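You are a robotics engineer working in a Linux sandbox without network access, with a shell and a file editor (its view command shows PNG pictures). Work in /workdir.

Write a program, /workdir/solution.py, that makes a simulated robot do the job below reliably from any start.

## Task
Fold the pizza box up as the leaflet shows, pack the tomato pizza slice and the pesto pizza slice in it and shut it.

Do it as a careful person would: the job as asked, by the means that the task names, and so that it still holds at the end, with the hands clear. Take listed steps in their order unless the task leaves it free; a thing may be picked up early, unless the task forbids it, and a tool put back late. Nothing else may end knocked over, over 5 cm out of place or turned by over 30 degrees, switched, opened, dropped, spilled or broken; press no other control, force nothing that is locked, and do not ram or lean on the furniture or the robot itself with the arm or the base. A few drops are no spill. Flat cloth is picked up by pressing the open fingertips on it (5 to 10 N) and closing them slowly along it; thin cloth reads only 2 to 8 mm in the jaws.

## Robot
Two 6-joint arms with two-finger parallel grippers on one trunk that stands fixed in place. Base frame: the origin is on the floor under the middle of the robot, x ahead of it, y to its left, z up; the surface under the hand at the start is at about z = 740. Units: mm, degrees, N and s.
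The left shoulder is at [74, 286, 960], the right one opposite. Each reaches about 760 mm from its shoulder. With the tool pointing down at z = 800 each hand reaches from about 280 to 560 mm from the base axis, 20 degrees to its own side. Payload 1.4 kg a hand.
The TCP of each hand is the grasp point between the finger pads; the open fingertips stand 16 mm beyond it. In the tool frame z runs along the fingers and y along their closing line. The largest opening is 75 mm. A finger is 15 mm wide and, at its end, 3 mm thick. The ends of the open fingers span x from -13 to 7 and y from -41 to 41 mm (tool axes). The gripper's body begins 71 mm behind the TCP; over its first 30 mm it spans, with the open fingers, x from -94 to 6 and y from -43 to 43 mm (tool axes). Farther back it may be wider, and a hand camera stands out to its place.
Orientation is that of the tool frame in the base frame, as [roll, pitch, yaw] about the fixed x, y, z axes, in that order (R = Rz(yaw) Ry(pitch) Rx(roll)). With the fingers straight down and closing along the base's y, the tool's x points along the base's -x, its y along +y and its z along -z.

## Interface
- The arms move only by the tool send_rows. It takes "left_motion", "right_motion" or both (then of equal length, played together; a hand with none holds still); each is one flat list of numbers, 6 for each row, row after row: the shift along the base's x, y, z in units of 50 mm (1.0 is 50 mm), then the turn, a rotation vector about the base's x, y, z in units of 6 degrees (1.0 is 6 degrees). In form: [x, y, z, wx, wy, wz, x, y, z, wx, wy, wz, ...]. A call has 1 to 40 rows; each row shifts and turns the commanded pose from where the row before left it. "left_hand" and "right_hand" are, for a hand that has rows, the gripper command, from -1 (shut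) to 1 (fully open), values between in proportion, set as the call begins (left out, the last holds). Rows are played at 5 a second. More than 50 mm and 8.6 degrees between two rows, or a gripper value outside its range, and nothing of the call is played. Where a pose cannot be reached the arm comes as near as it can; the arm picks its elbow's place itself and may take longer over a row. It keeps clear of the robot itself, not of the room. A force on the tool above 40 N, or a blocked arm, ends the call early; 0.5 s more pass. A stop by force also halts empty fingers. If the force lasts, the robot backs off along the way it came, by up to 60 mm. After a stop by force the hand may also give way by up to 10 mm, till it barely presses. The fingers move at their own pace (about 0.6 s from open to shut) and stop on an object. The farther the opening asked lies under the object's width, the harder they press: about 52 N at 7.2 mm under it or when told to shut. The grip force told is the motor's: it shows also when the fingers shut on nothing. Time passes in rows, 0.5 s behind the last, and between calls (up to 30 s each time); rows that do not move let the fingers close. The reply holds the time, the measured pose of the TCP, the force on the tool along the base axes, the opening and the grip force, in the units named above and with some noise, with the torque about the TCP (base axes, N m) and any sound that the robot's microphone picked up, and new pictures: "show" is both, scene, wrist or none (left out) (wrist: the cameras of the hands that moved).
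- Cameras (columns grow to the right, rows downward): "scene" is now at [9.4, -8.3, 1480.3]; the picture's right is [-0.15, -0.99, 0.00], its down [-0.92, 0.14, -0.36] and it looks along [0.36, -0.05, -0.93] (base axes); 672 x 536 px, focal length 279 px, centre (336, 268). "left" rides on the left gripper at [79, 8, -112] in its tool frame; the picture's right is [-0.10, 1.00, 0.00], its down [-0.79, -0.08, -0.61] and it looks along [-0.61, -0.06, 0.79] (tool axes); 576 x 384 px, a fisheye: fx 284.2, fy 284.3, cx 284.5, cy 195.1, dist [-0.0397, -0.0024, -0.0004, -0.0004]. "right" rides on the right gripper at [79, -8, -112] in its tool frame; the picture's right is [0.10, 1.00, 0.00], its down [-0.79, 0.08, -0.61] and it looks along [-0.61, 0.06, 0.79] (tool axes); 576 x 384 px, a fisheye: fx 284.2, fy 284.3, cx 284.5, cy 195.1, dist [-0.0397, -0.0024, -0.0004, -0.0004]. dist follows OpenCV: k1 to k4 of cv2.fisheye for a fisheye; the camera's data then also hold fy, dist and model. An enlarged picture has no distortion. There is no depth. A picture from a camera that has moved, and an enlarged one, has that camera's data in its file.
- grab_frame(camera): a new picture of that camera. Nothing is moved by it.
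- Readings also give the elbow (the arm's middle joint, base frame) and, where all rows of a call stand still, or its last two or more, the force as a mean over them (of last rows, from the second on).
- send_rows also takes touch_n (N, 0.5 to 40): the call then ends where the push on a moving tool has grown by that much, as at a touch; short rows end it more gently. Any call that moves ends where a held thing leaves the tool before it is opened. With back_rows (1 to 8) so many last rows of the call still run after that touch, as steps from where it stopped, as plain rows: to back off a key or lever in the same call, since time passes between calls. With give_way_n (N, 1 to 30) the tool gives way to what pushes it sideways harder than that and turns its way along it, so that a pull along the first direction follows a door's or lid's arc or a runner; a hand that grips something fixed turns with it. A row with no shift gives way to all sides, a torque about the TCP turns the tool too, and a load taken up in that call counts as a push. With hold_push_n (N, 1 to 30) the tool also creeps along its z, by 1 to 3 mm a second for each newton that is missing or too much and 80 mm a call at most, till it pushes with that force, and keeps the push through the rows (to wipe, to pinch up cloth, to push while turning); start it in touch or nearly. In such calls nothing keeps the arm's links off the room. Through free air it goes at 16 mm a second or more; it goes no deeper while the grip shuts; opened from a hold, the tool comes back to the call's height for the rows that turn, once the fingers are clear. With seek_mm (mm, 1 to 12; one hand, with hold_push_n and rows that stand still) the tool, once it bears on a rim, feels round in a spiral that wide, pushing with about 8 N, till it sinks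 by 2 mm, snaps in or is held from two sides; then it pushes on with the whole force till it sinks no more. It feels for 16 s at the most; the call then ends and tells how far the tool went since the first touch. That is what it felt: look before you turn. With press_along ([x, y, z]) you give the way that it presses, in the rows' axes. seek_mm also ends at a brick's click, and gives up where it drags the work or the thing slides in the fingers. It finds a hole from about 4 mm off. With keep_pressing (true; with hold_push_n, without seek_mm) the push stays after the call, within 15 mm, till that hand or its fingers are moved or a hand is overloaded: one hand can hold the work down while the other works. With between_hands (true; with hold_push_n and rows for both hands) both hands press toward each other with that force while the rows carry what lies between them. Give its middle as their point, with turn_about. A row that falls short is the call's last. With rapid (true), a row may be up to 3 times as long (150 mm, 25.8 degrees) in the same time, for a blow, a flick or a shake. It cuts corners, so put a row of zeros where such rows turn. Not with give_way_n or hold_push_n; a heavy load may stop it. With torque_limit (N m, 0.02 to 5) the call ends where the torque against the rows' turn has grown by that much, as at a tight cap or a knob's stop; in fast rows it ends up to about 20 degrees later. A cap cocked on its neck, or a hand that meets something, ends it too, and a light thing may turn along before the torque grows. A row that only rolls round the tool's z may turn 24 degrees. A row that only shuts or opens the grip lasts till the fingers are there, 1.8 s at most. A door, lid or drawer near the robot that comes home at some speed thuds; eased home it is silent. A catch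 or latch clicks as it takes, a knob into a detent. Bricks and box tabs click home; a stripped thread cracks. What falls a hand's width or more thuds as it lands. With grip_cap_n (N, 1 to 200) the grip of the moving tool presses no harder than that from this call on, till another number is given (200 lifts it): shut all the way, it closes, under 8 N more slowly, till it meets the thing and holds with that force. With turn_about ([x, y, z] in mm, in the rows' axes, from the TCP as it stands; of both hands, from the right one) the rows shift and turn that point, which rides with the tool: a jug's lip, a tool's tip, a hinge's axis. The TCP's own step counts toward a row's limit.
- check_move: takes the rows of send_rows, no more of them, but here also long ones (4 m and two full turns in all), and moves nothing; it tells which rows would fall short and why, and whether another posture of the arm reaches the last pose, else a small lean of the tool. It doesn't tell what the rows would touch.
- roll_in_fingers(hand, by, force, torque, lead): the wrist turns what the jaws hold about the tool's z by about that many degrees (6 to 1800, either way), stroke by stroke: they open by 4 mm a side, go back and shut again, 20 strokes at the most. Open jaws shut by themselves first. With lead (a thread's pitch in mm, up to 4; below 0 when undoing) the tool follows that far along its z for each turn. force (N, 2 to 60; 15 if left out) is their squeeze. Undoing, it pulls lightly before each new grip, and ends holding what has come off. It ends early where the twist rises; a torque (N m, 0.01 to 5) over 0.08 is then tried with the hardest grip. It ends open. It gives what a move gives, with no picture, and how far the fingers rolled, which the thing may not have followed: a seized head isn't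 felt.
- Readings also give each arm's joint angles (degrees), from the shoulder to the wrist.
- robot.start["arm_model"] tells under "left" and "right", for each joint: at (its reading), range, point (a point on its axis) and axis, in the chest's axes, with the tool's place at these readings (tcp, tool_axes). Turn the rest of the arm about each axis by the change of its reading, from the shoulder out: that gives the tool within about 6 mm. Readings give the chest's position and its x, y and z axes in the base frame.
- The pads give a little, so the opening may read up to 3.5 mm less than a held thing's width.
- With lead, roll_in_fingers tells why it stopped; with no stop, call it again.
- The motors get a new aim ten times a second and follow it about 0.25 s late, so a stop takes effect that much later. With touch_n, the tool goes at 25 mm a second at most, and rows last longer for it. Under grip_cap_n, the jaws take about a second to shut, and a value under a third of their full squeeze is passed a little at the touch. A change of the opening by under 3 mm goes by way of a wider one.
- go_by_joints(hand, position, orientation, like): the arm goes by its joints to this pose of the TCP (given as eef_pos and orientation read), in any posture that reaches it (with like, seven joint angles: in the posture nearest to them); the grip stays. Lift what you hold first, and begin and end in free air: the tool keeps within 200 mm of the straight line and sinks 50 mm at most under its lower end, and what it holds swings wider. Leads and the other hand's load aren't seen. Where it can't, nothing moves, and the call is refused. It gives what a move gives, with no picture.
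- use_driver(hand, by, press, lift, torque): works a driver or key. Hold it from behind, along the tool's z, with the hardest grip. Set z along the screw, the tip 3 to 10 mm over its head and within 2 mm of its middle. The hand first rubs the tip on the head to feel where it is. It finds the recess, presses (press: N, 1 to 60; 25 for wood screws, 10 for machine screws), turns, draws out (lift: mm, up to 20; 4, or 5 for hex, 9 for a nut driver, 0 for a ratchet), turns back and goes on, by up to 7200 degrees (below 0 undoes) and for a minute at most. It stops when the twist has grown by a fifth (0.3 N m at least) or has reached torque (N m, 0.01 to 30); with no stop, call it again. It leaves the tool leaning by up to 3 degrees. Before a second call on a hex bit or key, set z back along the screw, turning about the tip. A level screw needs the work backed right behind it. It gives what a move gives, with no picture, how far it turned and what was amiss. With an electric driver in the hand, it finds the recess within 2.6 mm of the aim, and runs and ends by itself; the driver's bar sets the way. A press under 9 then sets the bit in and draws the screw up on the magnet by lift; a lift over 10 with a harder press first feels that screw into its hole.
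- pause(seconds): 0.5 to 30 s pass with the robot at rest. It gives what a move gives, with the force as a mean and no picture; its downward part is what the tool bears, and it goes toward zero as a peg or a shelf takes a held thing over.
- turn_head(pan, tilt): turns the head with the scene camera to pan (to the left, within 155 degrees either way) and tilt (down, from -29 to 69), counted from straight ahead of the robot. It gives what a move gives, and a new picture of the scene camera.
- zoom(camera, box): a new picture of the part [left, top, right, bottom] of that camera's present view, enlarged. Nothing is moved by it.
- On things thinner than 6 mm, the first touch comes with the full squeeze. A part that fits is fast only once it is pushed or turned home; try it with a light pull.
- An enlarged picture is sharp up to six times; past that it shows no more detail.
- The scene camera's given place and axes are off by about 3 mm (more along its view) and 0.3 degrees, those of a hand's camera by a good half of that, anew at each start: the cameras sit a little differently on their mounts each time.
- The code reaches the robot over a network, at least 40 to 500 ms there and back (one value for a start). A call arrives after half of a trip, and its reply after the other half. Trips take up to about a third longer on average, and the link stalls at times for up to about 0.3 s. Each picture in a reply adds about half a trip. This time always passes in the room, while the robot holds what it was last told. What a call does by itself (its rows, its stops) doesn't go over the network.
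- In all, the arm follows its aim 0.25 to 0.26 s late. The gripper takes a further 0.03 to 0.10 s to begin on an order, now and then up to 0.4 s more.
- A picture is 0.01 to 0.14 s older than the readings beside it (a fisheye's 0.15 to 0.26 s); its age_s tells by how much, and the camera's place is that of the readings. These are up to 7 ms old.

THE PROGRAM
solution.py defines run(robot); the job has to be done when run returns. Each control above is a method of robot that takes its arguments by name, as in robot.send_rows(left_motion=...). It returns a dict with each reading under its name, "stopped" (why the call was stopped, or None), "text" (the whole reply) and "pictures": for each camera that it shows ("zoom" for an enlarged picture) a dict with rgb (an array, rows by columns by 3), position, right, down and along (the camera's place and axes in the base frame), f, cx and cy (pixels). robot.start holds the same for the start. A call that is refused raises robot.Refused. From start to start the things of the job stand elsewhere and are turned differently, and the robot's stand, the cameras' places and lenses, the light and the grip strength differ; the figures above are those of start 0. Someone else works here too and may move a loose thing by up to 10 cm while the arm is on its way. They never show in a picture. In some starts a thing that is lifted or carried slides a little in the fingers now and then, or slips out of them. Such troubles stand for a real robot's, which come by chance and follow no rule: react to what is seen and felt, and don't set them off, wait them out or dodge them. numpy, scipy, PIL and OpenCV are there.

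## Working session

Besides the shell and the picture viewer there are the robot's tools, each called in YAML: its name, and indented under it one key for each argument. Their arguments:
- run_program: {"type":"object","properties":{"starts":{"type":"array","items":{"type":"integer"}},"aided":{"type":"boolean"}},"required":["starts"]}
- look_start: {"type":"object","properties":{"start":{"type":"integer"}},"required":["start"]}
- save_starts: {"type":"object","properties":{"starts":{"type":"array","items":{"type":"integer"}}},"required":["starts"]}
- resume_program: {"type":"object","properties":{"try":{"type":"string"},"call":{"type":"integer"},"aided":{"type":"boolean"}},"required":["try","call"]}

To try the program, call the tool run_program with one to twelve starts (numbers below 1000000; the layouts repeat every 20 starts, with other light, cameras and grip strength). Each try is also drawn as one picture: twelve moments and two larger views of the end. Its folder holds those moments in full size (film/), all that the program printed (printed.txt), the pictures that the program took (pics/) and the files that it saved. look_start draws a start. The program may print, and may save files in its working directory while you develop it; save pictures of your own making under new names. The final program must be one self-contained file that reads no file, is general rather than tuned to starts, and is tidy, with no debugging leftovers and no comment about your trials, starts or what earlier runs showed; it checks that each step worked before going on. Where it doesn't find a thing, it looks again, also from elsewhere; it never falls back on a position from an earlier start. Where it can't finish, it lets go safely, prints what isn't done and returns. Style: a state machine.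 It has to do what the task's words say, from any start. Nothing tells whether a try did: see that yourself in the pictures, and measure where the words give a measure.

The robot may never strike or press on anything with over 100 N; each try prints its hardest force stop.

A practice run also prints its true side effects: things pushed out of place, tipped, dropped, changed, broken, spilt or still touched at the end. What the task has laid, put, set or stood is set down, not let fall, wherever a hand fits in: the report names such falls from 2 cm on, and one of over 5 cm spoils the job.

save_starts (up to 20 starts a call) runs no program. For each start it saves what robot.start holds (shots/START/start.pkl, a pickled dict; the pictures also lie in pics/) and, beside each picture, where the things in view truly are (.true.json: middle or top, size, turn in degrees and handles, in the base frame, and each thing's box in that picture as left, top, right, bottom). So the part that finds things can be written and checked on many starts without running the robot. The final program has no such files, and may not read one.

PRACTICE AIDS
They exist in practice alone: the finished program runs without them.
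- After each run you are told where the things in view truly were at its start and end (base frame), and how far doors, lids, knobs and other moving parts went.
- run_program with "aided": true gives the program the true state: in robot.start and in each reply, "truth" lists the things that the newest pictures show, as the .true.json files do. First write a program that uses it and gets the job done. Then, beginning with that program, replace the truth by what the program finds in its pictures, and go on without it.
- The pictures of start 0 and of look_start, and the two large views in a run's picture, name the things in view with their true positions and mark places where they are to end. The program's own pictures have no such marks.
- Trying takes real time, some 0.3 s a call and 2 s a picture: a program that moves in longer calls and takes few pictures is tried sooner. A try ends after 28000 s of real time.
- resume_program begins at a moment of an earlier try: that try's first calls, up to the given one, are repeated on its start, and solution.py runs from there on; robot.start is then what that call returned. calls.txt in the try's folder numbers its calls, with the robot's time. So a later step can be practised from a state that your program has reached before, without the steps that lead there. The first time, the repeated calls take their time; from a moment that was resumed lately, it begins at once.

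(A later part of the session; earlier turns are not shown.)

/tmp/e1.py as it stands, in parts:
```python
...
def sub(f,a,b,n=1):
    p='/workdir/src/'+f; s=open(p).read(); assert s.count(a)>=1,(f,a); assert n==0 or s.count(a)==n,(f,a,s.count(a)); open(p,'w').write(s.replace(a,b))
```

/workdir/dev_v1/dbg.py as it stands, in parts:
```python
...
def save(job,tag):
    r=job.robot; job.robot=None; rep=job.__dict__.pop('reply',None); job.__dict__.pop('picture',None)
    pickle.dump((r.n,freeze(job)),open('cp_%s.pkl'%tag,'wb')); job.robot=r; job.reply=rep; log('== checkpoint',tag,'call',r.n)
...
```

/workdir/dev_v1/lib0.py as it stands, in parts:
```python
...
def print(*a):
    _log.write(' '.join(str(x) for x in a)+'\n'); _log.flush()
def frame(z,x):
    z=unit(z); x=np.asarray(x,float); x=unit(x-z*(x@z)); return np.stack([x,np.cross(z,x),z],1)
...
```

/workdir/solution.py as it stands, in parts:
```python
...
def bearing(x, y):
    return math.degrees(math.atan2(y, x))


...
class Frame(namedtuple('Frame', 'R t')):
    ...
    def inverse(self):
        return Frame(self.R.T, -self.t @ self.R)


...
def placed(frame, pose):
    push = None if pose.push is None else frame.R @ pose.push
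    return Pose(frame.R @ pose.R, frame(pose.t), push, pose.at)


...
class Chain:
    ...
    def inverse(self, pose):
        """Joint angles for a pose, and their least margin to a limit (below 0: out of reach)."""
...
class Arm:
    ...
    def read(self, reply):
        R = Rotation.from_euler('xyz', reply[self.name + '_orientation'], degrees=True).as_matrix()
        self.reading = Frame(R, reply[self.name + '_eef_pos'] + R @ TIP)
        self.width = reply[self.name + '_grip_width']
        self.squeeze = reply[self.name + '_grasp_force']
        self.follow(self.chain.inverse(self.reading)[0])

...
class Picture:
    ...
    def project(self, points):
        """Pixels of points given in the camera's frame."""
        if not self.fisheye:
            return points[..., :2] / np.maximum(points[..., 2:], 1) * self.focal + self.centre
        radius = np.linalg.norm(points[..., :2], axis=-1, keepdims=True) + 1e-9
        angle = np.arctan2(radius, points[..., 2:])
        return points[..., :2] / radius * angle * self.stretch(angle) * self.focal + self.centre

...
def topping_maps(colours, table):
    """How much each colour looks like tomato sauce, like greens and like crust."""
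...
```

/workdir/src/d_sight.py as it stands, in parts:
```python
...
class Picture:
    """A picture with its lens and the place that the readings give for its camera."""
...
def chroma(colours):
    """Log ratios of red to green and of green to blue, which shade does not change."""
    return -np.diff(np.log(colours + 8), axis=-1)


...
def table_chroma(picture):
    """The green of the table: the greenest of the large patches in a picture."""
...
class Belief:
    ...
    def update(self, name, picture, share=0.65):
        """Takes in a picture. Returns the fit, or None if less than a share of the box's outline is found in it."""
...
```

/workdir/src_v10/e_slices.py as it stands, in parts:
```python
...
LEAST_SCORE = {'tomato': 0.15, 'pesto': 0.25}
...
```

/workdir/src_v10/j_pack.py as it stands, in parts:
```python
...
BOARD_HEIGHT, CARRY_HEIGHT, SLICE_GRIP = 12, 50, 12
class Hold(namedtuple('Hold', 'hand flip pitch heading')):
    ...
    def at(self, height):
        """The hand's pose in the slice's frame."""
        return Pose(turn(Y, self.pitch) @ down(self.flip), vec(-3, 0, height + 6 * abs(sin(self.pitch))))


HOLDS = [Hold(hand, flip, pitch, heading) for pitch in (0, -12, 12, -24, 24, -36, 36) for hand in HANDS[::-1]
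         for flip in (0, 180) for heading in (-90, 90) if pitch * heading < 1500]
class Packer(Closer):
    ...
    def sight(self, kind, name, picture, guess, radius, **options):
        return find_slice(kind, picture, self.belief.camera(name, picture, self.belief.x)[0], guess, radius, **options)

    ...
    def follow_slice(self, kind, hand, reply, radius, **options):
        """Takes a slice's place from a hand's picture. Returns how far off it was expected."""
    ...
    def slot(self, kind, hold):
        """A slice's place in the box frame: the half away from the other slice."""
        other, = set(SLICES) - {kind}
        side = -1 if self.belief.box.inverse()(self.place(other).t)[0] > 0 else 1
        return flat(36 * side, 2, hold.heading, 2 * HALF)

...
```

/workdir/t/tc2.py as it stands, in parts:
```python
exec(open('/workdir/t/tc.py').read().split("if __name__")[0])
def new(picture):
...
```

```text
truly, parts that move: pizza box inner wall turns from 90 (shut) to 0 (open) degrees: 0 at the start, -0.1 to 110.6 on the way, 97.7 at the end; pizza box wall top turns from 90 (shut) to 0 (open) degrees: 0 at the start, 0 to 98.3 on the way, 81 at the end; pizza box front wall turns from 90 (shut) to 0 (open) degrees: -0 at the start, -0 to 90.9 on the way, 89.2 at the end; pizza box right side turns from 90 (shut) to 0 (open) degrees: 0 at the start, 0 to 149.4 on the way, 89.7 at the end; pizza box left front ear turns from 90 (shut) to 0 (open) degrees: 0 at the start, -9.9 to 150.1 on the way, 89.5 at the end; pizza box back wall turns from 90 (shut) to 0 (open) degrees: -0 at the start, -0.8 to 90.7 on the way, 86.5 at the end; pizza box left side turns from 90 (shut) to 0 (open) degrees: 0 at the start, 0 to 140.8 on the way, 89.5 at the end; pizza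 box right back ear turns from 90 (shut) to 0 (open) degrees: 0 at the start, -41.7 to 148.9 on the way, 89.2 at the end

start 1010: the program ran to its end; ended at 1627 s after 613 calls; force stops 1, the hardest at 40 N; side effects: none; picture: runs/107_start1010/film.png
truly, at the start (base frame, mm): pizza box middle [303.0, 47.0, 741.0], turned -16.0 degrees; tomato pizza slice middle [360.0, -261.0, 763.0], turned 93.0 degrees; pizza box inside top [304.0, 49.0, 743.0], turned -16.0 degrees; pesto pizza slice middle [260.0, -262.0, 763.0], turned 86.0 degrees; pizza box lid flap middle [386.0, 336.0, 741.0], turned to 0.0 degrees (shut 90.0, open 0.0); serving board middle [310.0, -261.0, 746.0], turned 90.0 degrees; pizza box left lid wing middle [273.0, 272.0, 741.0], turned to 0.0 degrees (shut 90.0, open 0.0); pizza box inner wall middle [263.0, -96.0, 741.0], turned to 0.0 degrees (shut 90.0, open 0.0); pizza box right front ear middle [370.0, -82.0, 741.0], turned to 0.0 degrees (shut 90.0, open 0.0); pizza box lid middle [360.0, 244.0, 741.0], turned to 0.0 degrees (shut 90.0, open 0.0); pizza box wall top middle [268.0, -75.0, 741.0], turned to 0.0 degrees (shut 90.0, open 0.0); pizza box front wall middle [274.0, -54.0, 741.0], turned to -0.0 degrees (shut 90.0, open 0.0); pizza box right lid wing middle [448.0, 222.0, 741.0], turned to 0.0 degrees (shut 90.0, open 0.0); pizza box left front ear middle [178.0, -27.0, 741.0], turned to 0.0 degrees (shut 90.0, open 0.0); pizza box right side middle [400.0, 19.0, 741.0], turned to 0.0 degrees (shut 90.0, open 0.0); pizza box back wall middle [332.0, 148.0, 741.0], turned to -0.0 degrees (shut 90.0, open 0.0)
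truly, at the end (base frame, mm): pizza box middle [343.0, 90.0, 741.0], turned 2.0 degrees; tomato pizza slice middle [383.0, 95.0, 754.0], turned 92.0 degrees; pizza box inside top [342.0, 92.0, 743.0], turned 2.0 degrees; pesto pizza slice middle [307.0, 91.0, 754.0], turned 93.0 degrees; serving board middle [311.0, -261.0, 746.0], turned 90.0 degrees; pizza box left back ear middle [279.0, 171.0, 760.0], turned to 89.2 degrees (shut 90.0, open 0.0); pizza box back wall middle [339.0, 178.0, 760.0], turned to 86.6 degrees (shut 90.0, open 0.0); slim beaker middle [400.0, -840.0, 796.0], turned -90.0 degrees; pizza box right back ear middle [400.0, 176.0, 760.0], turned to 89.2 degrees (shut 90.0, open 0.0)
truly, parts that move: pizza box lid flap turns from 90 (shut) to 0 (open) degrees: 0 at the start, 0 to 118.2 on the way, 83.6 at the end; pizza box left lid wing turns from 90 (shut) to 0 (open) degrees: 0 at the start, 0 to 158 on the way, 90.3 at the end; pizza box inner wall turns from 90 (shut) to 0 (open) degrees: 0 at the start, -1.4 to 111 on the way, 97.6 at the end; pizza box right front ear turns from 90 (shut) to 0 (open) degrees: 0 at the start, -23 to 148.4 on the way, 89.4 at the end; pizza box lid turns from 90 (shut) to 0 (open) degrees: 0 at the start, -0.5 to 95.7 on the way, 95.7 at the end; pizza box wall top turns from 90 (shut) to 0 (open) degrees: 0 at the start, 0 to 98.3 on the way, 81.1 at the end; pizza box front wall turns from 90 (shut) to 0 (open) degrees: -0 at the start, -0.1 to 90.7 on the way, 89.2 at the end; pizza box right lid wing turns from 90 (shut) to 0 (open) degrees: 0 at the start, 0 to 160.8 on the way, 94.6 at the end

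start 1011: the program ran to its end; ended at 1541 s after 566 calls; force stops 0; side effects: none; picture: runs/107_start1011/film.png
truly, at the start (base frame, mm): pizza box middle [311.0, 158.0, 741.0], turned 20.0 degrees; tomato pizza slice middle [493.0, -206.0, 763.0], turned 104.0 degrees; pizza box inside top [311.0, 159.0, 743.0], turned 20.0 degrees; pesto pizza slice middle [395.0, -224.0, 763.0], turned 97.0 degrees; pizza box front wall middle [348.0, 59.0, 741.0], turned to -0.0 degrees (shut 90.0, open 0.0); pizza box left side middle [217.0, 123.0, 741.0], turned to 0.0 degrees (shut 90.0, open 0.0); pizza box right side middle [405.0, 192.0, 741.0], turned to 0.0 degrees (shut 90.0, open 0.0); pizza box wall top middle [355.0, 38.0, 741.0], turned to 0.0 degrees (shut 90.0, open 0.0); pizza box back wall middle [275.0, 256.0, 741.0], turned to -0.0 degrees (shut 90.0, open 0.0); pizza box left front ear middle [254.0, 24.0, 741.0], turned to 0.0 degrees (shut 90.0, open 0.0); pizza box inner wall middle [363.0, 18.0, 741.0], turned to 0.0 degrees (shut 90.0, open 0.0); pizza box right front ear middle [441.0, 93.0, 741.0], turned to 0.0 degrees (shut 90.0, open 0.0); pizza box left back ear middle [181.0, 221.0, 741.0], turned to 0.0 degrees (shut 90.0, open 0.0); pizza box right back ear middle [369.0, 290.0, 741.0], turned to 0.0 degrees (shut 90.0, open 0.0); slim beaker middle [450.0, -740.0, 796.0], turned -90.0 degrees; pizza box lid middle [240.0, 350.0, 741.0], turned to 0.0 degrees (shut 90.0, open 0.0)
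truly, at the end (base frame, mm): pizza box middle [349.0, 105.0, 741.0], turned 2.0 degrees; tomato pizza slice middle [313.0, 106.0, 754.0], turned 93.0 degrees; pizza box inside top [349.0, 107.0, 743.0], turned 2.0 degrees; pesto pizza slice middle [383.0, 109.0, 754.0], turned 92.0 degrees; beaker ring middle [307.0, -789.0, 748.0], turned -82.0 degrees; slim beaker middle [450.0, -740.0, 796.0], turned -90.0 degrees; pizza box left back ear middle [285.0, 186.0, 760.0], turned to 89.2 degrees (shut 90.0, open 0.0); pizza box back wall middle [346.0, 193.0, 760.0], turned to 86.4 degrees (shut 90.0, open 0.0); pizza box right back ear middle [406.0, 191.0, 760.0], turned to 89.2 degrees (shut 90.0, open 0.0); serving board middle [444.0, -215.0, 746.0], turned 101.0 degrees; pizza box left lid wing middle [271.0, 108.0, 761.0], turned to 87.0 degrees (shut 90.0, open 0.0)
truly, parts that move: pizza box front wall turns from 90 (shut) to 0 (open) degrees: -0 at the start, -0.1 to 90.7 on the way, 89.2 at the end; pizza box left side turns from 90 (shut) to 0 (open) degrees: 0 at the start, 0 to 148 on the way, 89.6 at the end; pizza box right side turns from 90 (shut) to 0 (open) degrees: 0 at the start, 0 to 146.8 on the way, 89.6 at the end; pizza box wall top turns from 90 (shut) to 0 (open) degrees: 0 at the start, 0 to 98.2 on the way, 81.6 at the end; pizza box back wall turns from 90 (shut) to 0 (open) degrees: -0 at the start, -0.6 to 90.7 on the way, 86.4 at the end; pizza box left front ear turns from 90 (shut) to 0 (open) degrees: 0 at the start, -36 to 150.1 on the way, 89.5 at the end; pizza box inner wall turns from 90 (shut) to 0 (open) degrees: 0 at the start, -1.5 to 109 on the way, 97.2 at the end; pizza box right front ear turns from 90 (shut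) to 0 (open) degrees: 0 at the start, -30.4 to 145.9 on the way, 89.5 at the end
```

```bash
cd /workdir; cp solution.py /workdir/runs/final_107.py; cp -r src src_v11; ls runs/107_start1003 runs/107_start1003/film; ls runs/107_start1003/pics | tail -60 | tr '\n' ' '; cat src/j_pack.py src/e_slices.py
```

```text
runs/107_start1003:
calls.txt
film
film.png
pics
printed.txt
solution.py

runs/107_start1003/film:
00_0s.png
01_49s.png
02_96s.png
03_254s.png
04_421s.png
05_649s.png
06_894s.png
07_1108s.png
08_1372s.png
09_1603s.png
10_1713s.png
11_1818s.png
624_left.json 624_left.png 626_scene.json 626_scene.png 627_zoom.json 627_zoom.png 628_left.json 628_left.png 630_right.json 630_right.png 631_right.json 631_right.png 637_scene.json 637_scene.png 638_right.json 638_right.png 640_left.json 640_left.png 642_scene.json 642_scene.png 643_zoom.json 643_zoom.png 644_left.json 644_left.png 646_right.json 646_right.png 647_right.json 647_right.png 653_scene.json 653_scene.png 654_right.json 654_right.png 656_left.json 656_left.png 658_scene.json 658_scene.png 659_zoom.json 659_zoom.png 660_left.json 660_left.png 662_right.json 662_right.png 663_right.json 663_right.png 669_scene.json 669_scene.png 670_right.json 670_right.png 672_left.json 672_left.png 674_scene.json 674_scene.png 675_zoom.json 675_zoom.png 676_left.json 676_left.png 678_right.json 678_right.png 679_right.json 679_right.png # --------------------------------------------------------------------------- packing

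SLICE_CORNERS = np.array([(x, y, 0) for x in (-62.5, 62.5) for y in (-26, 26)])
BOARD_HEIGHT, CARRY_HEIGHT, SLICE_GRIP = 12, 50, 12


class Hold(namedtuple('Hold', 'hand flip pitch heading')):
    """Jaws across the middle of a slice, and the way the slice is to lie in the box."""

    def at(self, height):
        """The hand's pose in the slice's frame."""
        return Pose(turn(Y, self.pitch) @ down(self.flip), vec(-3, 0, height + 6 * abs(sin(self.pitch))))


HOLDS = [Hold(hand, flip, pitch, heading) for pitch in (0, -12, 12, -24, 24, -36, 36) for hand in HANDS[::-1]
         for flip in (0, 180) for heading in (-90, 90) if pitch * heading < 1500]


class Packer(Closer):
    """Finds the slices and lays them side by side in the box."""

    def __init__(self, robot):
        super().__init__(robot)
        self.slices, self.boxed, self.handled, self.carry_height = {}, set(), set(), CARRY_HEIGHT

    def note_slice(self, kind, place):
        """Keeps a slice's place: in the box frame if it is in the box, with which it then moves."""
        inside = self.belief.box.inverse() * place
        self.boxed = self.boxed | {kind} if np.abs(inside.t[:2]).max() < 70 else self.boxed - {kind}
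        self.slices[kind] = inside if kind in self.boxed else place

    def place(self, kind):
        return self.belief.box * self.slices[kind] if kind in self.boxed else self.slices[kind]

    def sight(self, kind, name, picture, guess, radius, **options):
        return find_slice(kind, picture, self.belief.camera(name, picture, self.belief.x)[0], guess, radius, **options)

    def find_slices(self):
        self.slices = {}
        middle = flat(430, -50, 0, self.belief.box.t[2] + BOARD_HEIGHT)
        for name, picture in self.views(zoom=True):
            for kind in set(SLICES) - set(self.slices):
                found = self.sight(kind, name, picture, middle, 420)
                if found:
                    self.note_slice(kind, found)
            if len(self.slices) == len(SLICES):
                return
        raise Trouble('a slice is not found')

    def empty(self):
        return not self.boxed

    def packed(self, kind):
        """Whether a slice lies in its own half of the box, clear of the lid's wings and flap."""
        x, y, _ = (self.belief.box.inverse() * self.place(kind))(SLICE_CORNERS).T
        x = x * np.sign(x.mean())
        return x.min() > 2 and x.max() < 72 and y.min() > -70 and y.max() < 77

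    def follow_slice(self, kind, hand, reply, radius, **options):
        """Takes a slice's place from a hand's picture. Returns how far off it was expected."""
        guess = self.place(kind)
        level = self.belief.box.t[2] + (2 * HALF if kind in self.boxed else BOARD_HEIGHT)
        guess = Frame(guess.R, vec(*guess.t[:2], level))
        found = self.sight(kind, hand, Picture(reply['pictures'][hand]), guess, radius, **options)
        if found is None:
            raise Trouble('the %s slice is not where it was' % kind)
        self.note_slice(kind, found)
        return apart(guess, found)

    def slot(self, kind, hold):
        """A slice's place in the box frame: the half away from the other slice."""
        other, = set(SLICES) - {kind}
        side = -1 if self.belief.box.inverse()(self.place(other).t)[0] > 0 else 1
        return flat(36 * side, 2, hold.heading, 2 * HALF)

    def carry_way(self, start, end):
        """Poses of a hand on a low way from over one place to over another."""
        height = self.belief.box.t[2] + self.carry_height
        return [Pose(R, vec(*t[:2], max(height, t[2]))) for R, t in (between(start, end, i / 4) for i in range(5))]

    def choose_hold(self, kind):
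        """The hand and posture that reach both the slice and its slot."""
        def picking(hold):
            box = self.belief.box
            poses = [placed(self.place(kind), hold.at(height)) for height in (2, 70)]
            way = self.carry_way(poses[0], placed(box * self.slot(kind, hold), hold.at(2)))
            rolls = [self.arms[hold.hand].chain.inverse(pose)[0][5] for pose in way]
            ease = min(self.ease(hold.hand, pose, ~FINGERS) for pose in poses + way[1:3])
            return min(ease, GOOD) if np.abs(np.diff(rolls)).max() < 90 else -99

        eases = {hold: picking(hold) for hold in HOLDS}
        bar = max(0, max(eases.values()) - 2)
        role = {hold: [placed(self.slot(kind, hold), hold.at(height)) for height in (2, 70)]
                for hold in HOLDS if eases[hold] >= bar}
        if not role:
            raise Trouble('the %s slice is out of reach' % kind)
        return self.arrange(role, leeway=math.inf)

    def hover_over(self, kind):
        """Brings a hand over a slice, following it if it has been moved."""
        for _ in range(4):
            hold = self.choose_hold(kind)
            reply = self.travel(hold.hand, placed(self.place(kind), hold.at(70)), self.floor(),
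                                width=66 if kind in self.boxed else OPEN, cap=200, still=2, show='wrist')
            if kind in self.boxed:
                self.look(hold.hand, reply)
            if self.follow_slice(kind, hold.hand, reply, 130) < 45:
                return hold
        raise Trouble('the %s slice keeps moving' % kind)

    def check_grip(self, kind, hand):
        if not 42 < self.arms[hand].width < 60:
            self.held = None
            raise Trouble('the %s slice is not in the fingers' % kind)

    def pick(self, kind, hold):
        """Grips a slice. One that was handled before may lie askew and hang low, so it will be carried higher."""
        hand, level = hold.hand, self.belief.box.t[2]
        reply = self.do(hand, self.place(kind), hold.at(30), step=12, still=2, show='wrist')
        self.follow_slice(kind, hand, reply, 25, yaws=range(-18, 19, 6))
        site = self.place(kind)
        self.reach(site, 2, **{hand: [hold.at(24)]})
        self.do(hand, site, hold.at(level - site.t[2]), step=4)
        site = Frame(site.R, site.t + Z * np.clip(self.here(hand, site).t[2] - hold.at(0).t[2], -BOARD_HEIGHT, 25))
        self.arms[hand].trim = np.zeros(6)
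        self.do(hand, site, hold.at(2.5), step=6)
        self.do(hand, site, hold.at(2.5), width=0, cap=SLICE_GRIP, still=7)
        self.held, self.carry_height = (hand, self.here(hand)), CARRY_HEIGHT + 18 * (kind in self.handled)
        self.handled.add(kind)
        self.check_grip(kind, hand)

    def lay_in(self, kind, hold):
        hand, grip = hold.hand, Frame(*hold.at(2)[:2])

        def over_slot(height):
            return raised(placed(self.belief.box * self.slot(kind, hold), Pose(*grip)), height)

        way = self.carry_way(self.here(hand), over_slot(0))
        self.do(hand, HOME, way[0], step=8)
        self.check_grip(kind, hand)
        for _ in range(3):
            reply = self.do(hand, HOME, *way[1:], step=16, angle=5, still=2, show='wrist')
            self.check_grip(kind, hand)
            box, tool = self.belief.box, self.belief.tool(hand)
            found = self.sight(kind, hand, Picture(reply['pictures'][hand]), tool * grip.inverse(), 30, yaws=[0])
            if found:
                grip = Frame(grip.R, vec(found.inverse()(tool.t)[0], *grip.t[1:]))
            self.look(hand, reply)
            if apart(box, self.belief.box) < 20:
                break
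            way = self.carry_way(self.here(hand), over_slot(0))
        self.reach(HOME, 2, **{hand: [over_slot(CARRY_HEIGHT - 5)]})
        self.check_grip(kind, hand)
        self.do(hand, HOME, over_slot(12), step=8)
        if self.here(hand).t[2] > over_slot(19).t[2] and self.arms[hand].pushing()[2] < -3:
            raise Trouble('the place for the %s slice is not free' % kind)
        self.held = hand, over_slot(0)
        self.note_slice(kind, self.belief.box * self.slot(kind, hold))
        self.set_down()

    def set_down(self):
        """Lowers the slice in the fingers to where it was last meant to lie, and lets go."""
        (hand, pose), self.held = self.held, None
        if np.linalg.norm((self.here(hand).t - pose.t)[:2]) > 15:
            self.do(hand, HOME, *self.carry_way(self.here(hand), pose), step=16, angle=5)
        self.do(hand, HOME, raised(pose, -6), step=4)
        self.do(hand, HOME, self.here(hand), width=62, cap=200, still=2)
        self.lift_off(hand, 70)

    def pack(self, kind):
        """Looks at a slice and packs it, until it is seen to lie packed."""
        for _ in range(4):
            hold = self.hover_over(kind)
            if self.packed(kind):
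                return
            self.pick(kind, hold)
            self.lay_in(kind, hold)
        raise Trouble('the %s slice does not lie well in the box' % kind)
# --------------------------------------------------------------------------- finding the slices

SLICES = ('tomato', 'pesto')
TOPPING_HEIGHT = 14
LEAST_SCORE = {'tomato': 0.15, 'pesto': 0.25}


def topping_maps(colours, table):
    """How much each colour looks like tomato sauce, like greens and like crust."""
    red, green = np.moveaxis(chroma(colours) - table, -1, 0)
    lit = colours.max(-1) > 40
    sauce = np.minimum(red - green - 0.28, red - 0.47) / 0.12
    greens = np.minimum(green - red - 0.03, green - 0.15) / 0.1
    crust = np.minimum(red - 0.35, green - 0.28) / 0.06
    return [(np.clip(layer, 0, 1) * lit).astype(np.float32) for layer in (sauce, greens, crust)]


def slice_templates(cell, yaw):
    """The topping with a bare band round it, and the crust roll at the -x end."""
    steps = np.arange(-round(80 / cell), round(80 / cell) + 1) * cell
    x, y = np.moveaxis(np.stack(np.meshgrid(steps, steps), -1) @ turn(Z, yaw)[:2, :2], -1, 0)

    def patch(first, last, half):
        return np.clip(np.minimum(np.minimum(x - first, last - x), half - np.abs(y)) / cell + 0.5, 0, 1)

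    templates = 2 * patch(-40, 59, 22.5) - patch(-48, 67, 31), patch(-61, -43, 24)
    return [(template * cell ** 2 / 4500).astype(np.float32) for template in templates]


def find_slice(kind, picture, camera, guess, radius, yaws=range(0, 360, 6)):
    """The frame of a slice whose underside lies in the plane of a guessed frame, or None."""
    table = table_chroma(picture)

    def best_match(frame, radius, cell, yaws):
        steps = np.arange(-round((80 + radius) / cell), round((80 + radius) / cell) + 1) * cell
        points = np.stack([*np.meshgrid(steps, steps), np.full((len(steps),) * 2, TOPPING_HEIGHT)], -1)
        seen = camera.inverse()(frame(points))
        sauce, greens, crust = topping_maps(picture.sample(picture.project(seen)) * (seen[..., 2:] > 20), table)
        near_sauce = cv2.dilate(cv2.blur(sauce, (3, 3)), square(round(20 / cell)))
        topping = sauce + greens * near_sauce if kind == 'tomato' else greens * (1 - near_sauce)
        best = (-np.inf,)
        for yaw in yaws:
            inside, roll = slice_templates(cell, yaw)
            score = cv2.matchTemplate(topping, inside, cv2.TM_CCORR)
            _, peak, _, where = cv2.minMaxLoc(score * (1 + cv2.matchTemplate(crust, roll, cv2.TM_CCORR)))
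            best = max(best, (peak, yaw, where))
        return frame * flat(*(np.array(best[2]) - (len(score) - 1) / 2) * cell, best[1]), best[0]

    found, score = best_match(best_match(guess, radius, 3, yaws)[0], 6, 1, range(-5, 6))
    return found if score > LEAST_SCORE[kind] else None
```

View /workdir/runs/107_start1003/film.png

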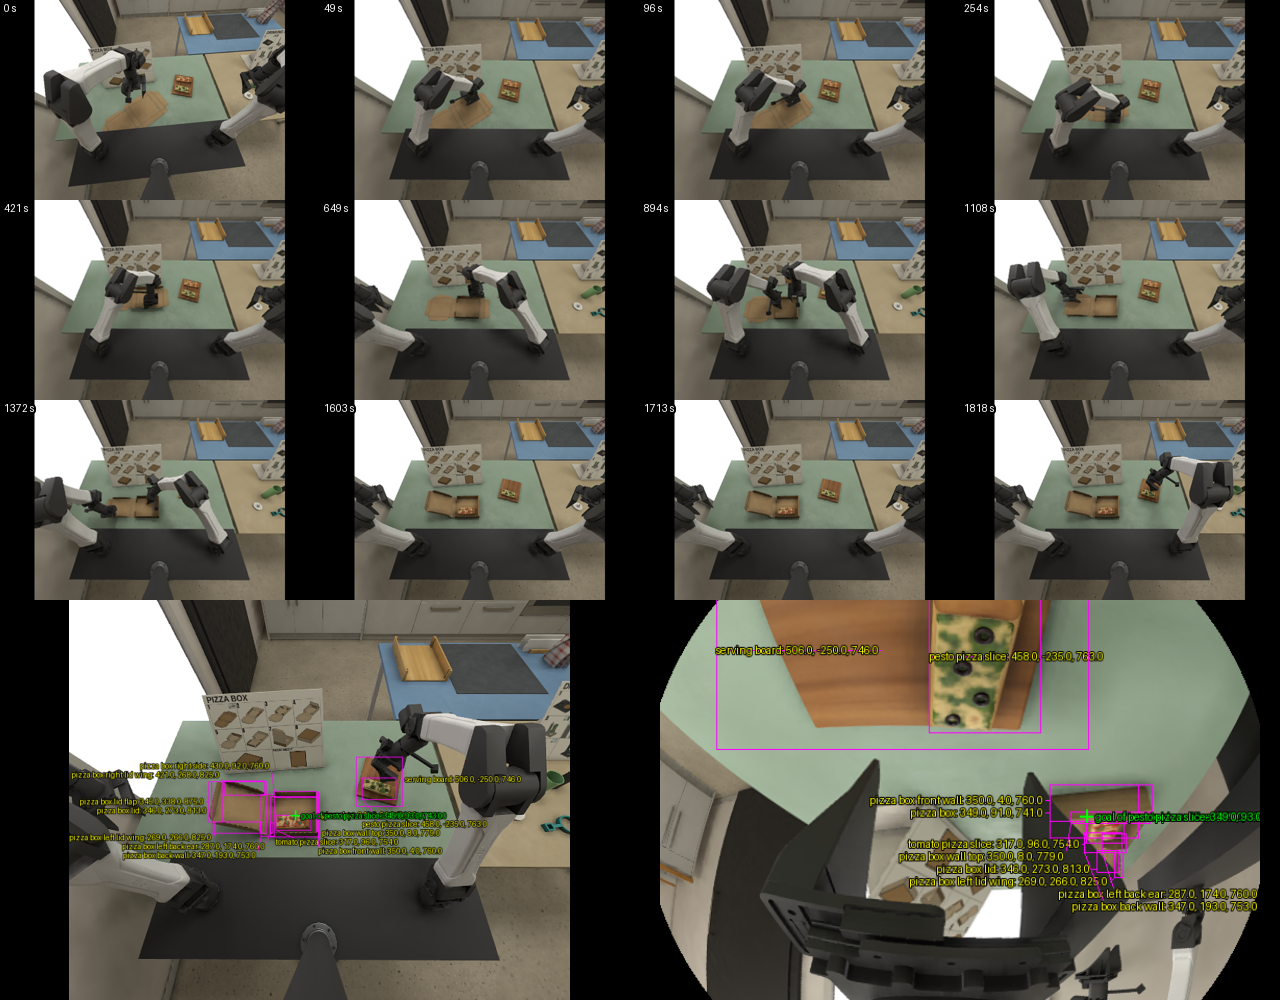

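```bash
cd /workdir; cat runs/107_start1003/pics/679_right.json | head -c 900; echo; sed -n 1,75p src/d_sight.py; grep -n "def table_chroma" -B3 -A22 src/*.py
```

```text
{"position": [417.7, -358.4, 869.7], "right": [-0.9433, 0.3296, 0.0377], "down": [0.1959, 0.4619, 0.865], "along": [0.2678, 0.8234, -0.5004], "f": 284.2, "cx": 284.5, "cy": 195.1, "fy": 284.3, "dist": [-0.0397, -0.0024, -0.0004, -0.0004], "model": "fisheye", "age_s": 0.188}
# --------------------------------------------------------------------------- seeing


class Picture:
    """A picture with its lens and the place that the readings give for its camera."""

    def __init__(self, data):
        self.data = data
        self.frame = Frame(np.array([data['right'], data['down'], data['along']]).T,
                           np.array(data['position']))
        self.rgb = cv2.GaussianBlur(data['rgb'].astype(np.float32), (0, 0), 0.8)
        self.size = vec(*self.rgb.shape[1::-1])
        self.focal = vec(data['f'], data.get('fy', data['f']))
        self.centre = vec(data['cx'], data['cy'])
        self.fisheye = data.get('model') == 'fisheye'

    def stretch(self, angle):
        return 1 + sum(k * angle ** (2 * i + 2) for i, k in enumerate(self.data['dist']))

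    def project(self, points):
        """Pixels of points given in the camera's frame."""
        if not self.fisheye:
            return points[..., :2] / np.maximum(points[..., 2:], 1) * self.focal + self.centre
        radius = np.linalg.norm(points[..., :2], axis=-1, keepdims=True) + 1e-9
        angle = np.arctan2(radius, points[..., 2:])
        return points[..., :2] / radius * angle * self.stretch(angle) * self.focal + self.centre

    def rays(self, pixels):
        flat_ = (pixels - self.centre) / self.focal
        if not self.fisheye:
            return unit(np.concatenate([flat_, np.ones_like(flat_[..., :1])], -1))
        radius = np.linalg.norm(flat_, axis=-1, keepdims=True) + 1e-9
        angle = radius
        for _ in range(4):
            angle = radius / self.stretch(angle)
        return np.concatenate([flat_ / radius * np.sin(angle), np.cos(angle)], -1)

    def shows(self, pixels, border=3):
        return ((pixels > border) & (pixels < self.size - 1 - border)).all(-1)

    def sample(self, pixels):
        """Colours at pixels; black outside the picture."""
        grid = pixels.reshape(len(pixels), -1, 2).astype(np.float32)
        colours = cv2.remap(self.rgb, grid, None, cv2.INTER_LINEAR, borderValue=0)
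        return colours.reshape(pixels.shape[:-1] + (3,))


def image_normals(view, points, along, outward):
    """Pixels of edge points, and the unit normals of the edges there, pointing outward."""
    pixels = view(points)
    normals = unit((view(points + 0.3 * along) - pixels)[:, ::-1] * (1, -1))
    side = np.sign(((view(points + 0.3 * outward) - pixels) * normals).sum(1))
    return pixels, normals * side[:, None]


def find_lens_shift(picture, tool, width):
    """How far a hand's camera sits from its given place, from the outline of the fingers."""
    rows = []
    for side in (-1, 1):
        for f in np.linspace(0.05, 1, 10):
            rows.append([(6, side * (width / 2 + 3 + 4.1 * f), -1 - 23 * f), (0, side * 0.18, -1), side * Y])
            rows.append([(-6 - 16 * f, side * (width / 2 + 0.2 - 0.45 * f), -1 - 23 * f), (-0.7, 0, -1), -side * Y])
        rows += [[(6, side * (width / 2 + y), -0.2), Y, Z] for y in (1.2, 1.5, 1.8)]
    points, along, outward = np.array(rows, float).transpose(1, 0, 2)
    to_camera = picture.frame.inverse() * tool
    shift = np.zeros(3)
    for reach in (12, 6, 3, 2):
        def view(p):
            return picture.project(to_camera(p - shift))
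        pixels, normals = image_normals(view, points, along, outward)
        steps = np.arange(-reach - 1, reach + 1.1, 0.25)
        light = picture.sample(pixels[:, None] + normals[:, None] * steps[:, None]).mean(2)
        rise = (light[:, 8:] - light[:, :-8]) * (light[:, :-8] < 90)
        peak = rise.max(1)
        near = np.abs(np.arange(rise.shape[1]) - rise.argmax(1)[:, None]) < 8
src/d_sight.py-94-    return chroma(colours[..., :2])[..., 0]
src/d_sight.py-95-
src/d_sight.py-96-
src/d_sight.py:97:def table_chroma(picture):
src/d_sight.py-98-    """The green of the table: the greenest of the large patches in a picture."""
src/d_sight.py-99-    colours = picture.rgb[::4, ::4].reshape(-1, 3)
src/d_sight.py-100-    red, green = chroma(colours[colours.max(1) > 70]).T
src/d_sight.py-101-    greenness = (green - red) * ((red > -0.3) & (red < 0.05) & (green > -0.05) & (green < 0.3))
src/d_sight.py-102-    chosen = greenness > max(0.12, np.percentile(greenness, 97.5) - 0.08)
src/d_sight.py-103-    return vec(np.median(red[chosen]), np.median(green[chosen])) if chosen.sum() > 100 else vec(-0.1, 0.12)
src/d_sight.py-104-
src/d_sight.py-105-
src/d_sight.py-106-class Palette:
src/d_sight.py-107-    """Tells card from table in one camera's pictures, by the ratio of red to green."""
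src/d_sight.py-108-
src/d_sight.py-109-    def __init__(self, picture):
src/d_sight.py-110-        self.table = float(table_chroma(picture)[0])
src/d_sight.py-111-        self.card = self.table + 0.28
src/d_sight.py-112-
src/d_sight.py-113-    def level(self, colours):
src/d_sight.py-114-        """1 for the card's hue, -1 for the table's."""
src/d_sight.py-115-        return (2 * redness(colours) - self.card - self.table) / (self.card - self.table)
src/d_sight.py-116-
src/d_sight.py-117-    def classes(self, colours):
src/d_sight.py-118-        """1 for card, -1 for table, 0 for anything else."""
src/d_sight.py-119-        level, lit = self.level(colours), colours.max(-1) > 50
```

View /workdir/runs/107_start1003/pics/679_right.png

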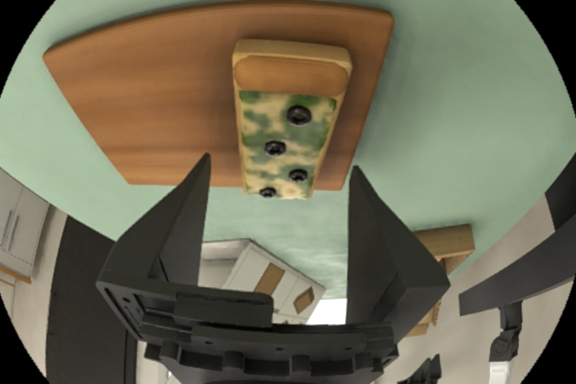

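```bash
cd /workdir; ls t/*.py | tr '\n' ' '; cat > t/sl3.py <<'E'
import sys,json,numpy as np,cv2
from PIL import Image
G={}; exec(compile(open('/workdir/solution.py').read(),'solution.py','exec'),G); globals().update(G)
def load(f):
    d=json.load(open(f+'.json')); d['rgb']=np.array(Image.open(f+'.png').convert('RGB')); return Picture(d)
if __name__=='__main__':
  out=[]
  for f in sys.argv[1:]:
    p=load(f); t=table_chroma(p); m=topping_maps(p.rgb,t)
    print(f,'table',t)
    out.append(np.hstack([p.data['rgb'][:384,:576],(np.stack(m,-1)*255).astype(np.uint8)[:384,:576]]))
    c=chroma(p.rgb)-t
    print('board',c[100,180],c[150,200],c[100,355],c[120,230],c[150,235],'crust',c[70,290],'green',c[108,250],c[105,320],'cheese',c[135,260])
  Image.fromarray(np.vstack(out)).save('/workdir/m.png')
E
python3 t/sl3.py runs/107_start1003/pics/679_right runs/107_start1003/pics/678_right; sed -n 86,95p src/d_sight.py
```

```text
t/berth.py t/d1.py t/edge.py t/first.py t/fit_off.py t/lk.py t/look.py t/ls.py t/offs.py t/pl.py t/plan.py t/q0.py t/relook.py t/rg.py t/rm.py t/room.py t/room2.py t/s0.py t/s1.py t/s2.py t/s3.py t/s4.py t/seq.py t/slide.py t/slide2.py t/smoke.py t/strokes.py t/t10.py t/tc.py t/tc2.py t/true_off.py runs/107_start1003/pics/679_right table [-0.11393881  0.16909838]
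board [0.48302031 0.30542803] [0.47824001 0.23941374] [0.44833517 0.22945118] [0.43759251 0.21548748] [0.44197464 0.15546823] crust [0.47381544 0.40900946] green [0.17851639 0.26150036] [0.20910072 0.2911129 ] cheese [-0.00023746  0.1985321 ]
runs/107_start1003/pics/678_right table [-0.11364841  0.16539812]
board [0.460989   0.22766399] [ 0.0042572  -0.00854445] [-0.00016308  0.0175271 ] [0.45539761 0.24017811] [ 0.00832605 -0.01556683] crust [0.02344704 0.43673658] green [0.25534105 0.28737354] [0.35760784 0.29675436] cheese [0.22744608 0.18958139]


def chroma(colours):
    """Log ratios of red to green and of green to blue, which shade does not change."""
    return -np.diff(np.log(colours + 8), axis=-1)


def redness(colours):
    return chroma(colours[..., :2])[..., 0]
```

View /workdir/m.png

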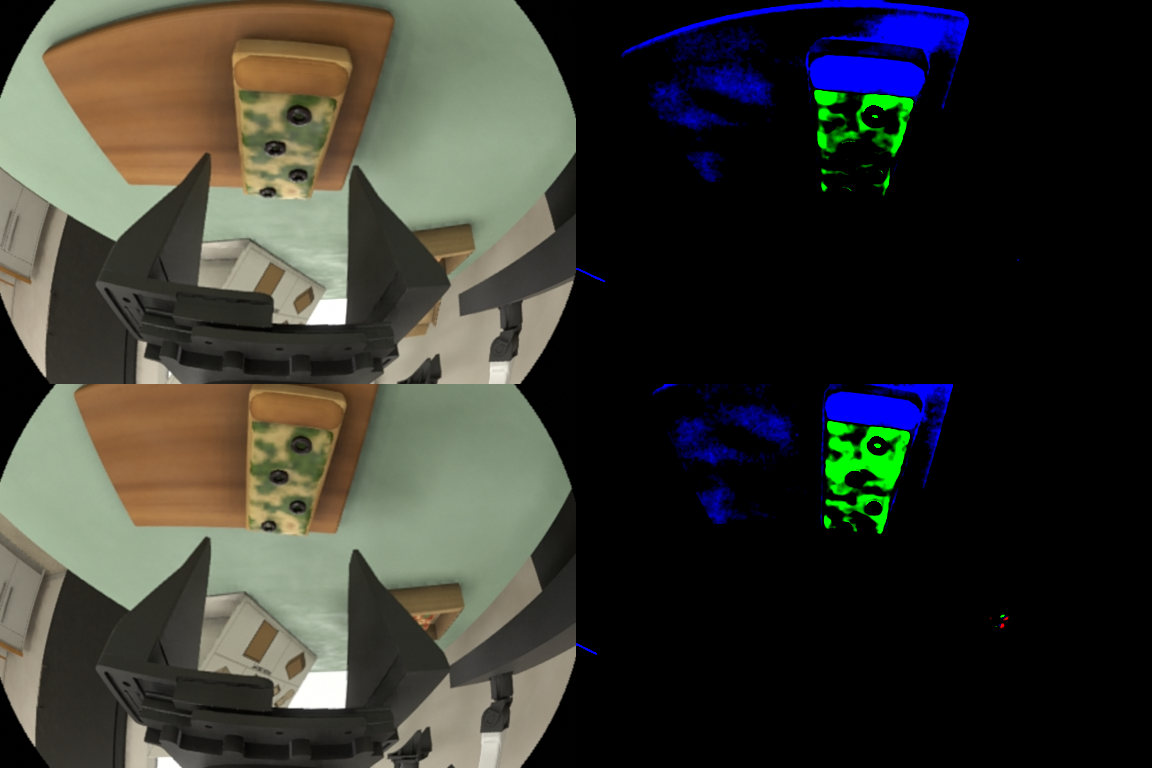

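```bash
cd /workdir; cat > t/sl4.py <<'E'
import sys,glob,re,os
sys.path.insert(0,'/workdir/t')
from sl3 import *
import sl3
T={0:((363,-205,177),(352,-305,170)),1:((509,-116,141),(442,-190,134)),2:((326,-122,117),(234,-162,110)),3:((554,-265,76),(458,-235,69)),4:((338,-87,-154),(377,-179,-161)),5:((334,-157,-57),(421,-108,-64)),6:((458,-245,-113),(547,-290,-120)),7:((309,-332,17),(286,-235,10)),8:((433,-151,-104),(529,-180,-111)),9:((291,-133,-141),(350,-214,-148)),10:((360,-261,93),(260,-262,86)),11:((493,-206,104),(395,-224,97))}
src=open('/workdir/solution.py').read()
src=re.sub(r'return found if score > .*','return found, score',src)
H={}; exec(src,H)
for d in sorted(glob.glob('runs/107_*')+glob.glob('runs/101_*')):
    k=int(d.split('start')[1])%20
    if k not in T: continue
    fs=sorted(glob.glob(d+'/pics/*_zoom.json'))
    if not fs: continue
    n0=int(os.path.basename(fs[0]).split('_')[0]); line=[]
    for f in sorted(glob.glob(d+'/pics/*_right.json')+glob.glob(d+'/pics/*_left.json')):
        n=int(os.path.basename(f).split('_')[0])
        if n<n0 or n>n0+45: continue
        p=load(f[:-5])
        for kind,(x,y,yaw) in zip(('tomato','pesto'),T[k]):
            v=np.array([x,y,765])-p.frame.t; u=p.project(p.frame.R.T@v)
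            if np.linalg.norm(v)>235 or abs(u[0]-285)>45 or not 20<u[1]<220: continue
            fo,s=H['find_slice'](kind,p,H['Frame'](*p.frame),H['flat'](x,y,yaw,752),25,yaws=range(-18,19,6))
            e=H['flat'](x,y,yaw,752).inverse()*fo
            line.append('%d %s d%d s%.2f (%.0f,%.0f,%.0f)'%(n,kind[0],np.linalg.norm(v),s,*e.t[:2],bearing(*e.R[:2,0])))
    print(d[5:],' | '.join(line))
E
python3 t/sl4.py
```

```text
101_start62 521 t d202 s0.49 (5,-1,-0) | 522 t d170 s0.45 (4,-2,-0) | 537 p d201 s0.60 (8,-1,0) | 538 p d168 s0.44 (7,-2,1)
101_start64 547 t d207 s0.52 (-7,1,-2) | 548 t d169 s0.53 (-4,2,-2) | 564 p d186 s0.70 (-0,2,0) | 565 p d158 s0.64 (-1,0,-1)
101_start65 575 t d202 s0.48 (-4,-7,3) | 576 t d162 s0.46 (-1,-6,2) | 593 p d194 s0.56 (0,-7,2) | 594 p d161 s0.46 (1,-6,2)
101_start66 488 t d198 s0.51 (-4,3,2) | 489 t d162 s0.51 (-5,3,2) | 506 p d192 s0.67 (-4,5,1) | 507 p d163 s0.53 (-4,4,1)
101_start67 522 t d196 s0.54 (-3,0,-1) | 523 t d162 s0.50 (-2,0,-1) | 540 p d198 s0.68 (-4,-1,-1) | 541 p d164 s0.55 (-4,0,-1)
101_start68 483 t d193 s0.54 (-1,-2,-0) | 484 t d164 s0.53 (0,0,-0) | 501 p d188 s0.67 (-0,-2,-0) | 502 p d162 s0.53 (1,1,-0)
101_start70 581 t d189 s0.51 (1,-4,2) | 582 t d166 s0.50 (1,-3,2) | 599 p d193 s0.69 (5,-3,2) | 600 p d163 s0.65 (4,-2,2)
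107_start1000 544 t d195 s0.49 (-7,-8,-2) | 545 t d160 s0.47 (-6,-6,-2) | 562 p d194 s0.66 (-6,-4,-3) | 563 p d162 s0.56 (-16,-30,-4)
107_start1001 657 t d198 s0.52 (-2,-2,1) | 658 t d164 s0.51 (-1,-2,2) | 675 p d193 s0.66 (1,-2,1) | 676 p d160 s0.63 (0,-1,0)
107_start1002 498 t d199 s0.49 (2,-2,-0) | 499 t d165 s0.45 (-1,-4,1) | 514 p d203 s0.61 (4,-2,0) | 515 p d164 s0.47 (2,-2,0)
107_start1003 565 t d200 s0.51 (-4,4,-2) | 566 t d170 s0.47 (-4,2,-2) | 582 p d192 s0.54 (-5,5,-3) | 583 p d164 s0.22 (-5,2,-3) | 598 p d190 s0.54 (-6,5,-3) | 599 p d164 s0.20 (-7,0,-3)
107_start1004 527 t d204 s0.52 (-5,1,-2) | 528 t d168 s0.52 (-2,3,-0) | 544 p d185 s0.63 (2,3,-1) | 545 p d158 s0.56 (2,2,-1)
107_start1005 715 t d198 s0.47 (-4,-7,3) | 716 t d166 s0.45 (-3,-5,3) | 733 p d192 s0.54 (0,-7,2) | 734 p d162 s0.46 (1,-5,2)
107_start1006 541 t d197 s0.50 (-6,6,2) | 542 t d161 s0.51 (-8,4,2) | 559 p d191 s0.65 (-6,8,1) | 560 p d164 s0.53 (-6,7,-0)
107_start1007 691 t d195 s0.53 (-1,2,-0) | 692 t d166 s0.51 (-1,1,-1) | 709 p d204 s0.74 (-2,1,-1) | 710 p d169 s0.67 (-2,0,-1)
107_start1008 573 t d193 s0.50 (-2,-1,-0) | 574 t d159 s0.47 (-3,-1,-0) | 591 p d188 s0.62 (-2,-1,-0) | 592 p d160 s0.37 (-2,0,-0)
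107_start1009 475 t d203 s0.51 (2,5,2) | 476 t d169 s0.50 (4,5,4) | 491 p d184 s0.64 (8,1,1) | 492 p d155 s0.58 (9,3,-0)
107_start1010 604 t d196 s0.52 (1,-5,3) | 605 t d165 s0.51 (0,-3,2) | 622 p d199 s0.65 (3,-2,2) | 623 p d164 s0.66 (2,-1,2)
107_start1011 553 t d199 s0.53 (6,-8,1) | 554 t d162 s0.53 (8,-4,1) | 571 p d198 s0.64 (5,-6,1) | 572 p d162 s0.61 (6,-2,1)
```

```bash
cd /workdir; python3 - <<'E'
exec(open('/tmp/e1.py').read())
sub('e_slices.py', "LEAST_SCORE = {'tomato': 0.15, 'pesto': 0.25}\n", "LEAST_SCORE, GLARE_SCORE = {'tomato': 0.15, 'pesto': 0.25}, 0.1\n")
sub('e_slices.py', "yaws=range(0, 360, 6)):", "yaws=range(0, 360, 6), least=None):")
sub('e_slices.py', "score > LEAST_SCORE[kind] else", "score > (least or LEAST_SCORE[kind]) else")
sub('j_pack.py', """        self.slices, self.boxed, self.handled, self.carry_height = {}, set(), set(), CARRY_HEIGHT
""", """        self.slices, self.boxed, self.handled, self.carry_height = {}, set(), set(), CARRY_HEIGHT
        self.missed = Counter()
""")
sub('j_pack.py', "def follow_slice(self, kind, hand, reply, radius, **options):", "def follow_slice(self, kind, hold, reply, radius, **options):")
sub('j_pack.py', """        found = self.sight(kind, hand, Picture(reply['pictures'][hand]), guess, radius, **options)
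        if found is None:
""", """        found = self.sight(kind, hold.hand, Picture(reply['pictures'][hold.hand]), guess, radius, **options)
        if found is None:
            self.missed[kind, hold[:3]] += 1
""")
sub('j_pack.py', '''"""The hand and posture that reach both the slice and its slot."""''', '''"""The hand and posture that reach both the slice and its slot, but not one that keeps missing it."""''')
sub('j_pack.py', """        bar = max(0, max(eases.values()) - 2)
        role = {hold: [placed(self.slot(kind, hold), hold.at(height)) for height in (2, 70)]
                for hold in HOLDS if eases[hold] >= bar}
""", """        eases = {hold: ease for hold, ease in eases.items() if ease >= 0 and self.missed[kind, hold[:3]] < 2} or eases
        bar = max(0, max(eases.values()) - 2)
        role = {hold: [placed(self.slot(kind, hold), hold.at(height)) for height in (2, 70)]
                for hold, ease in eases.items() if ease >= bar}
""")
sub('j_pack.py', "self.follow_slice(kind, hold.hand, reply, 130)", "self.follow_slice(kind, hold, reply, 130)")
sub('j_pack.py', "self.follow_slice(kind, hand, reply, 25, yaws=range(-18, 19, 6))", "self.follow_slice(kind, hold, reply, 25, yaws=range(-18, 19, 6), least=GLARE_SCORE)")
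E
python3 mk.py final; awk 'length>120' solution.py; diff runs/final_107.py solution.py; cd t; timeout 300 python3 smoke.py 6 3 | tail; cd ..; python3 - <<'E'
from PIL import Image
import glob
ims=[Image.open(f).convert('RGB').crop((0,600,640,1000)) for f in sorted(glob.glob('runs/107_*/film.png'))]
ims=[Image.open(f).convert('RGB') for f in sorted(glob.glob('runs/107_*/film/11_*.png'))]
print(ims[0].size)
W=Image.new('RGB',(4*330,3*260))
for i,m in enumerate(ims): W.paste(m.crop((170,190,390,363)).resize((330,260),Image.LANCZOS),((i%4)*330,(i//4)*260))
W.save('m.png')
E
```

```text
854c854
< LEAST_SCORE = {'tomato': 0.15, 'pesto': 0.25}
---
> LEAST_SCORE, GLARE_SCORE = {'tomato': 0.15, 'pesto': 0.25}, 0.1
879c879
< def find_slice(kind, picture, camera, guess, radius, yaws=range(0, 360, 6)):
---
> def find_slice(kind, picture, camera, guess, radius, yaws=range(0, 360, 6), least=None):
899c899
<     return found if score > LEAST_SCORE[kind] else None
---
>     return found if score > (least or LEAST_SCORE[kind]) else None
1758a1759
>         self.missed = Counter()
1793c1794
<     def follow_slice(self, kind, hand, reply, radius, **options):
---
>     def follow_slice(self, kind, hold, reply, radius, **options):
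1798c1799
<         found = self.sight(kind, hand, Picture(reply['pictures'][hand]), guess, radius, **options)
---
>         found = self.sight(kind, hold.hand, Picture(reply['pictures'][hold.hand]), guess, radius, **options)
1799a1801
>             self.missed[kind, hold[:3]] += 1
1816c1818
<         """The hand and posture that reach both the slice and its slot."""
---
>         """The hand and posture that reach both the slice and its slot, but not one that keeps missing it."""
1825a1828
>         eases = {hold: ease for hold, ease in eases.items() if ease >= 0 and self.missed[kind, hold[:3]] < 2} or eases
1828c1831
<                 for hold in HOLDS if eases[hold] >= bar}
---
>                 for hold, ease in eases.items() if ease >= bar}
1841c1844
<             if self.follow_slice(kind, hold.hand, reply, 130) < 45:
---
>             if self.follow_slice(kind, hold, reply, 130) < 45:
1854c1857
<         self.follow_slice(kind, hand, reply, 25, yaws=range(-18, 19, 6))
---
>         self.follow_slice(kind, hold, reply, 25, yaws=range(-18, 19, 6), least=GLARE_SCORE)
start 6 calls 452 6s
start 3 calls 464 9s
(640, 400)
```

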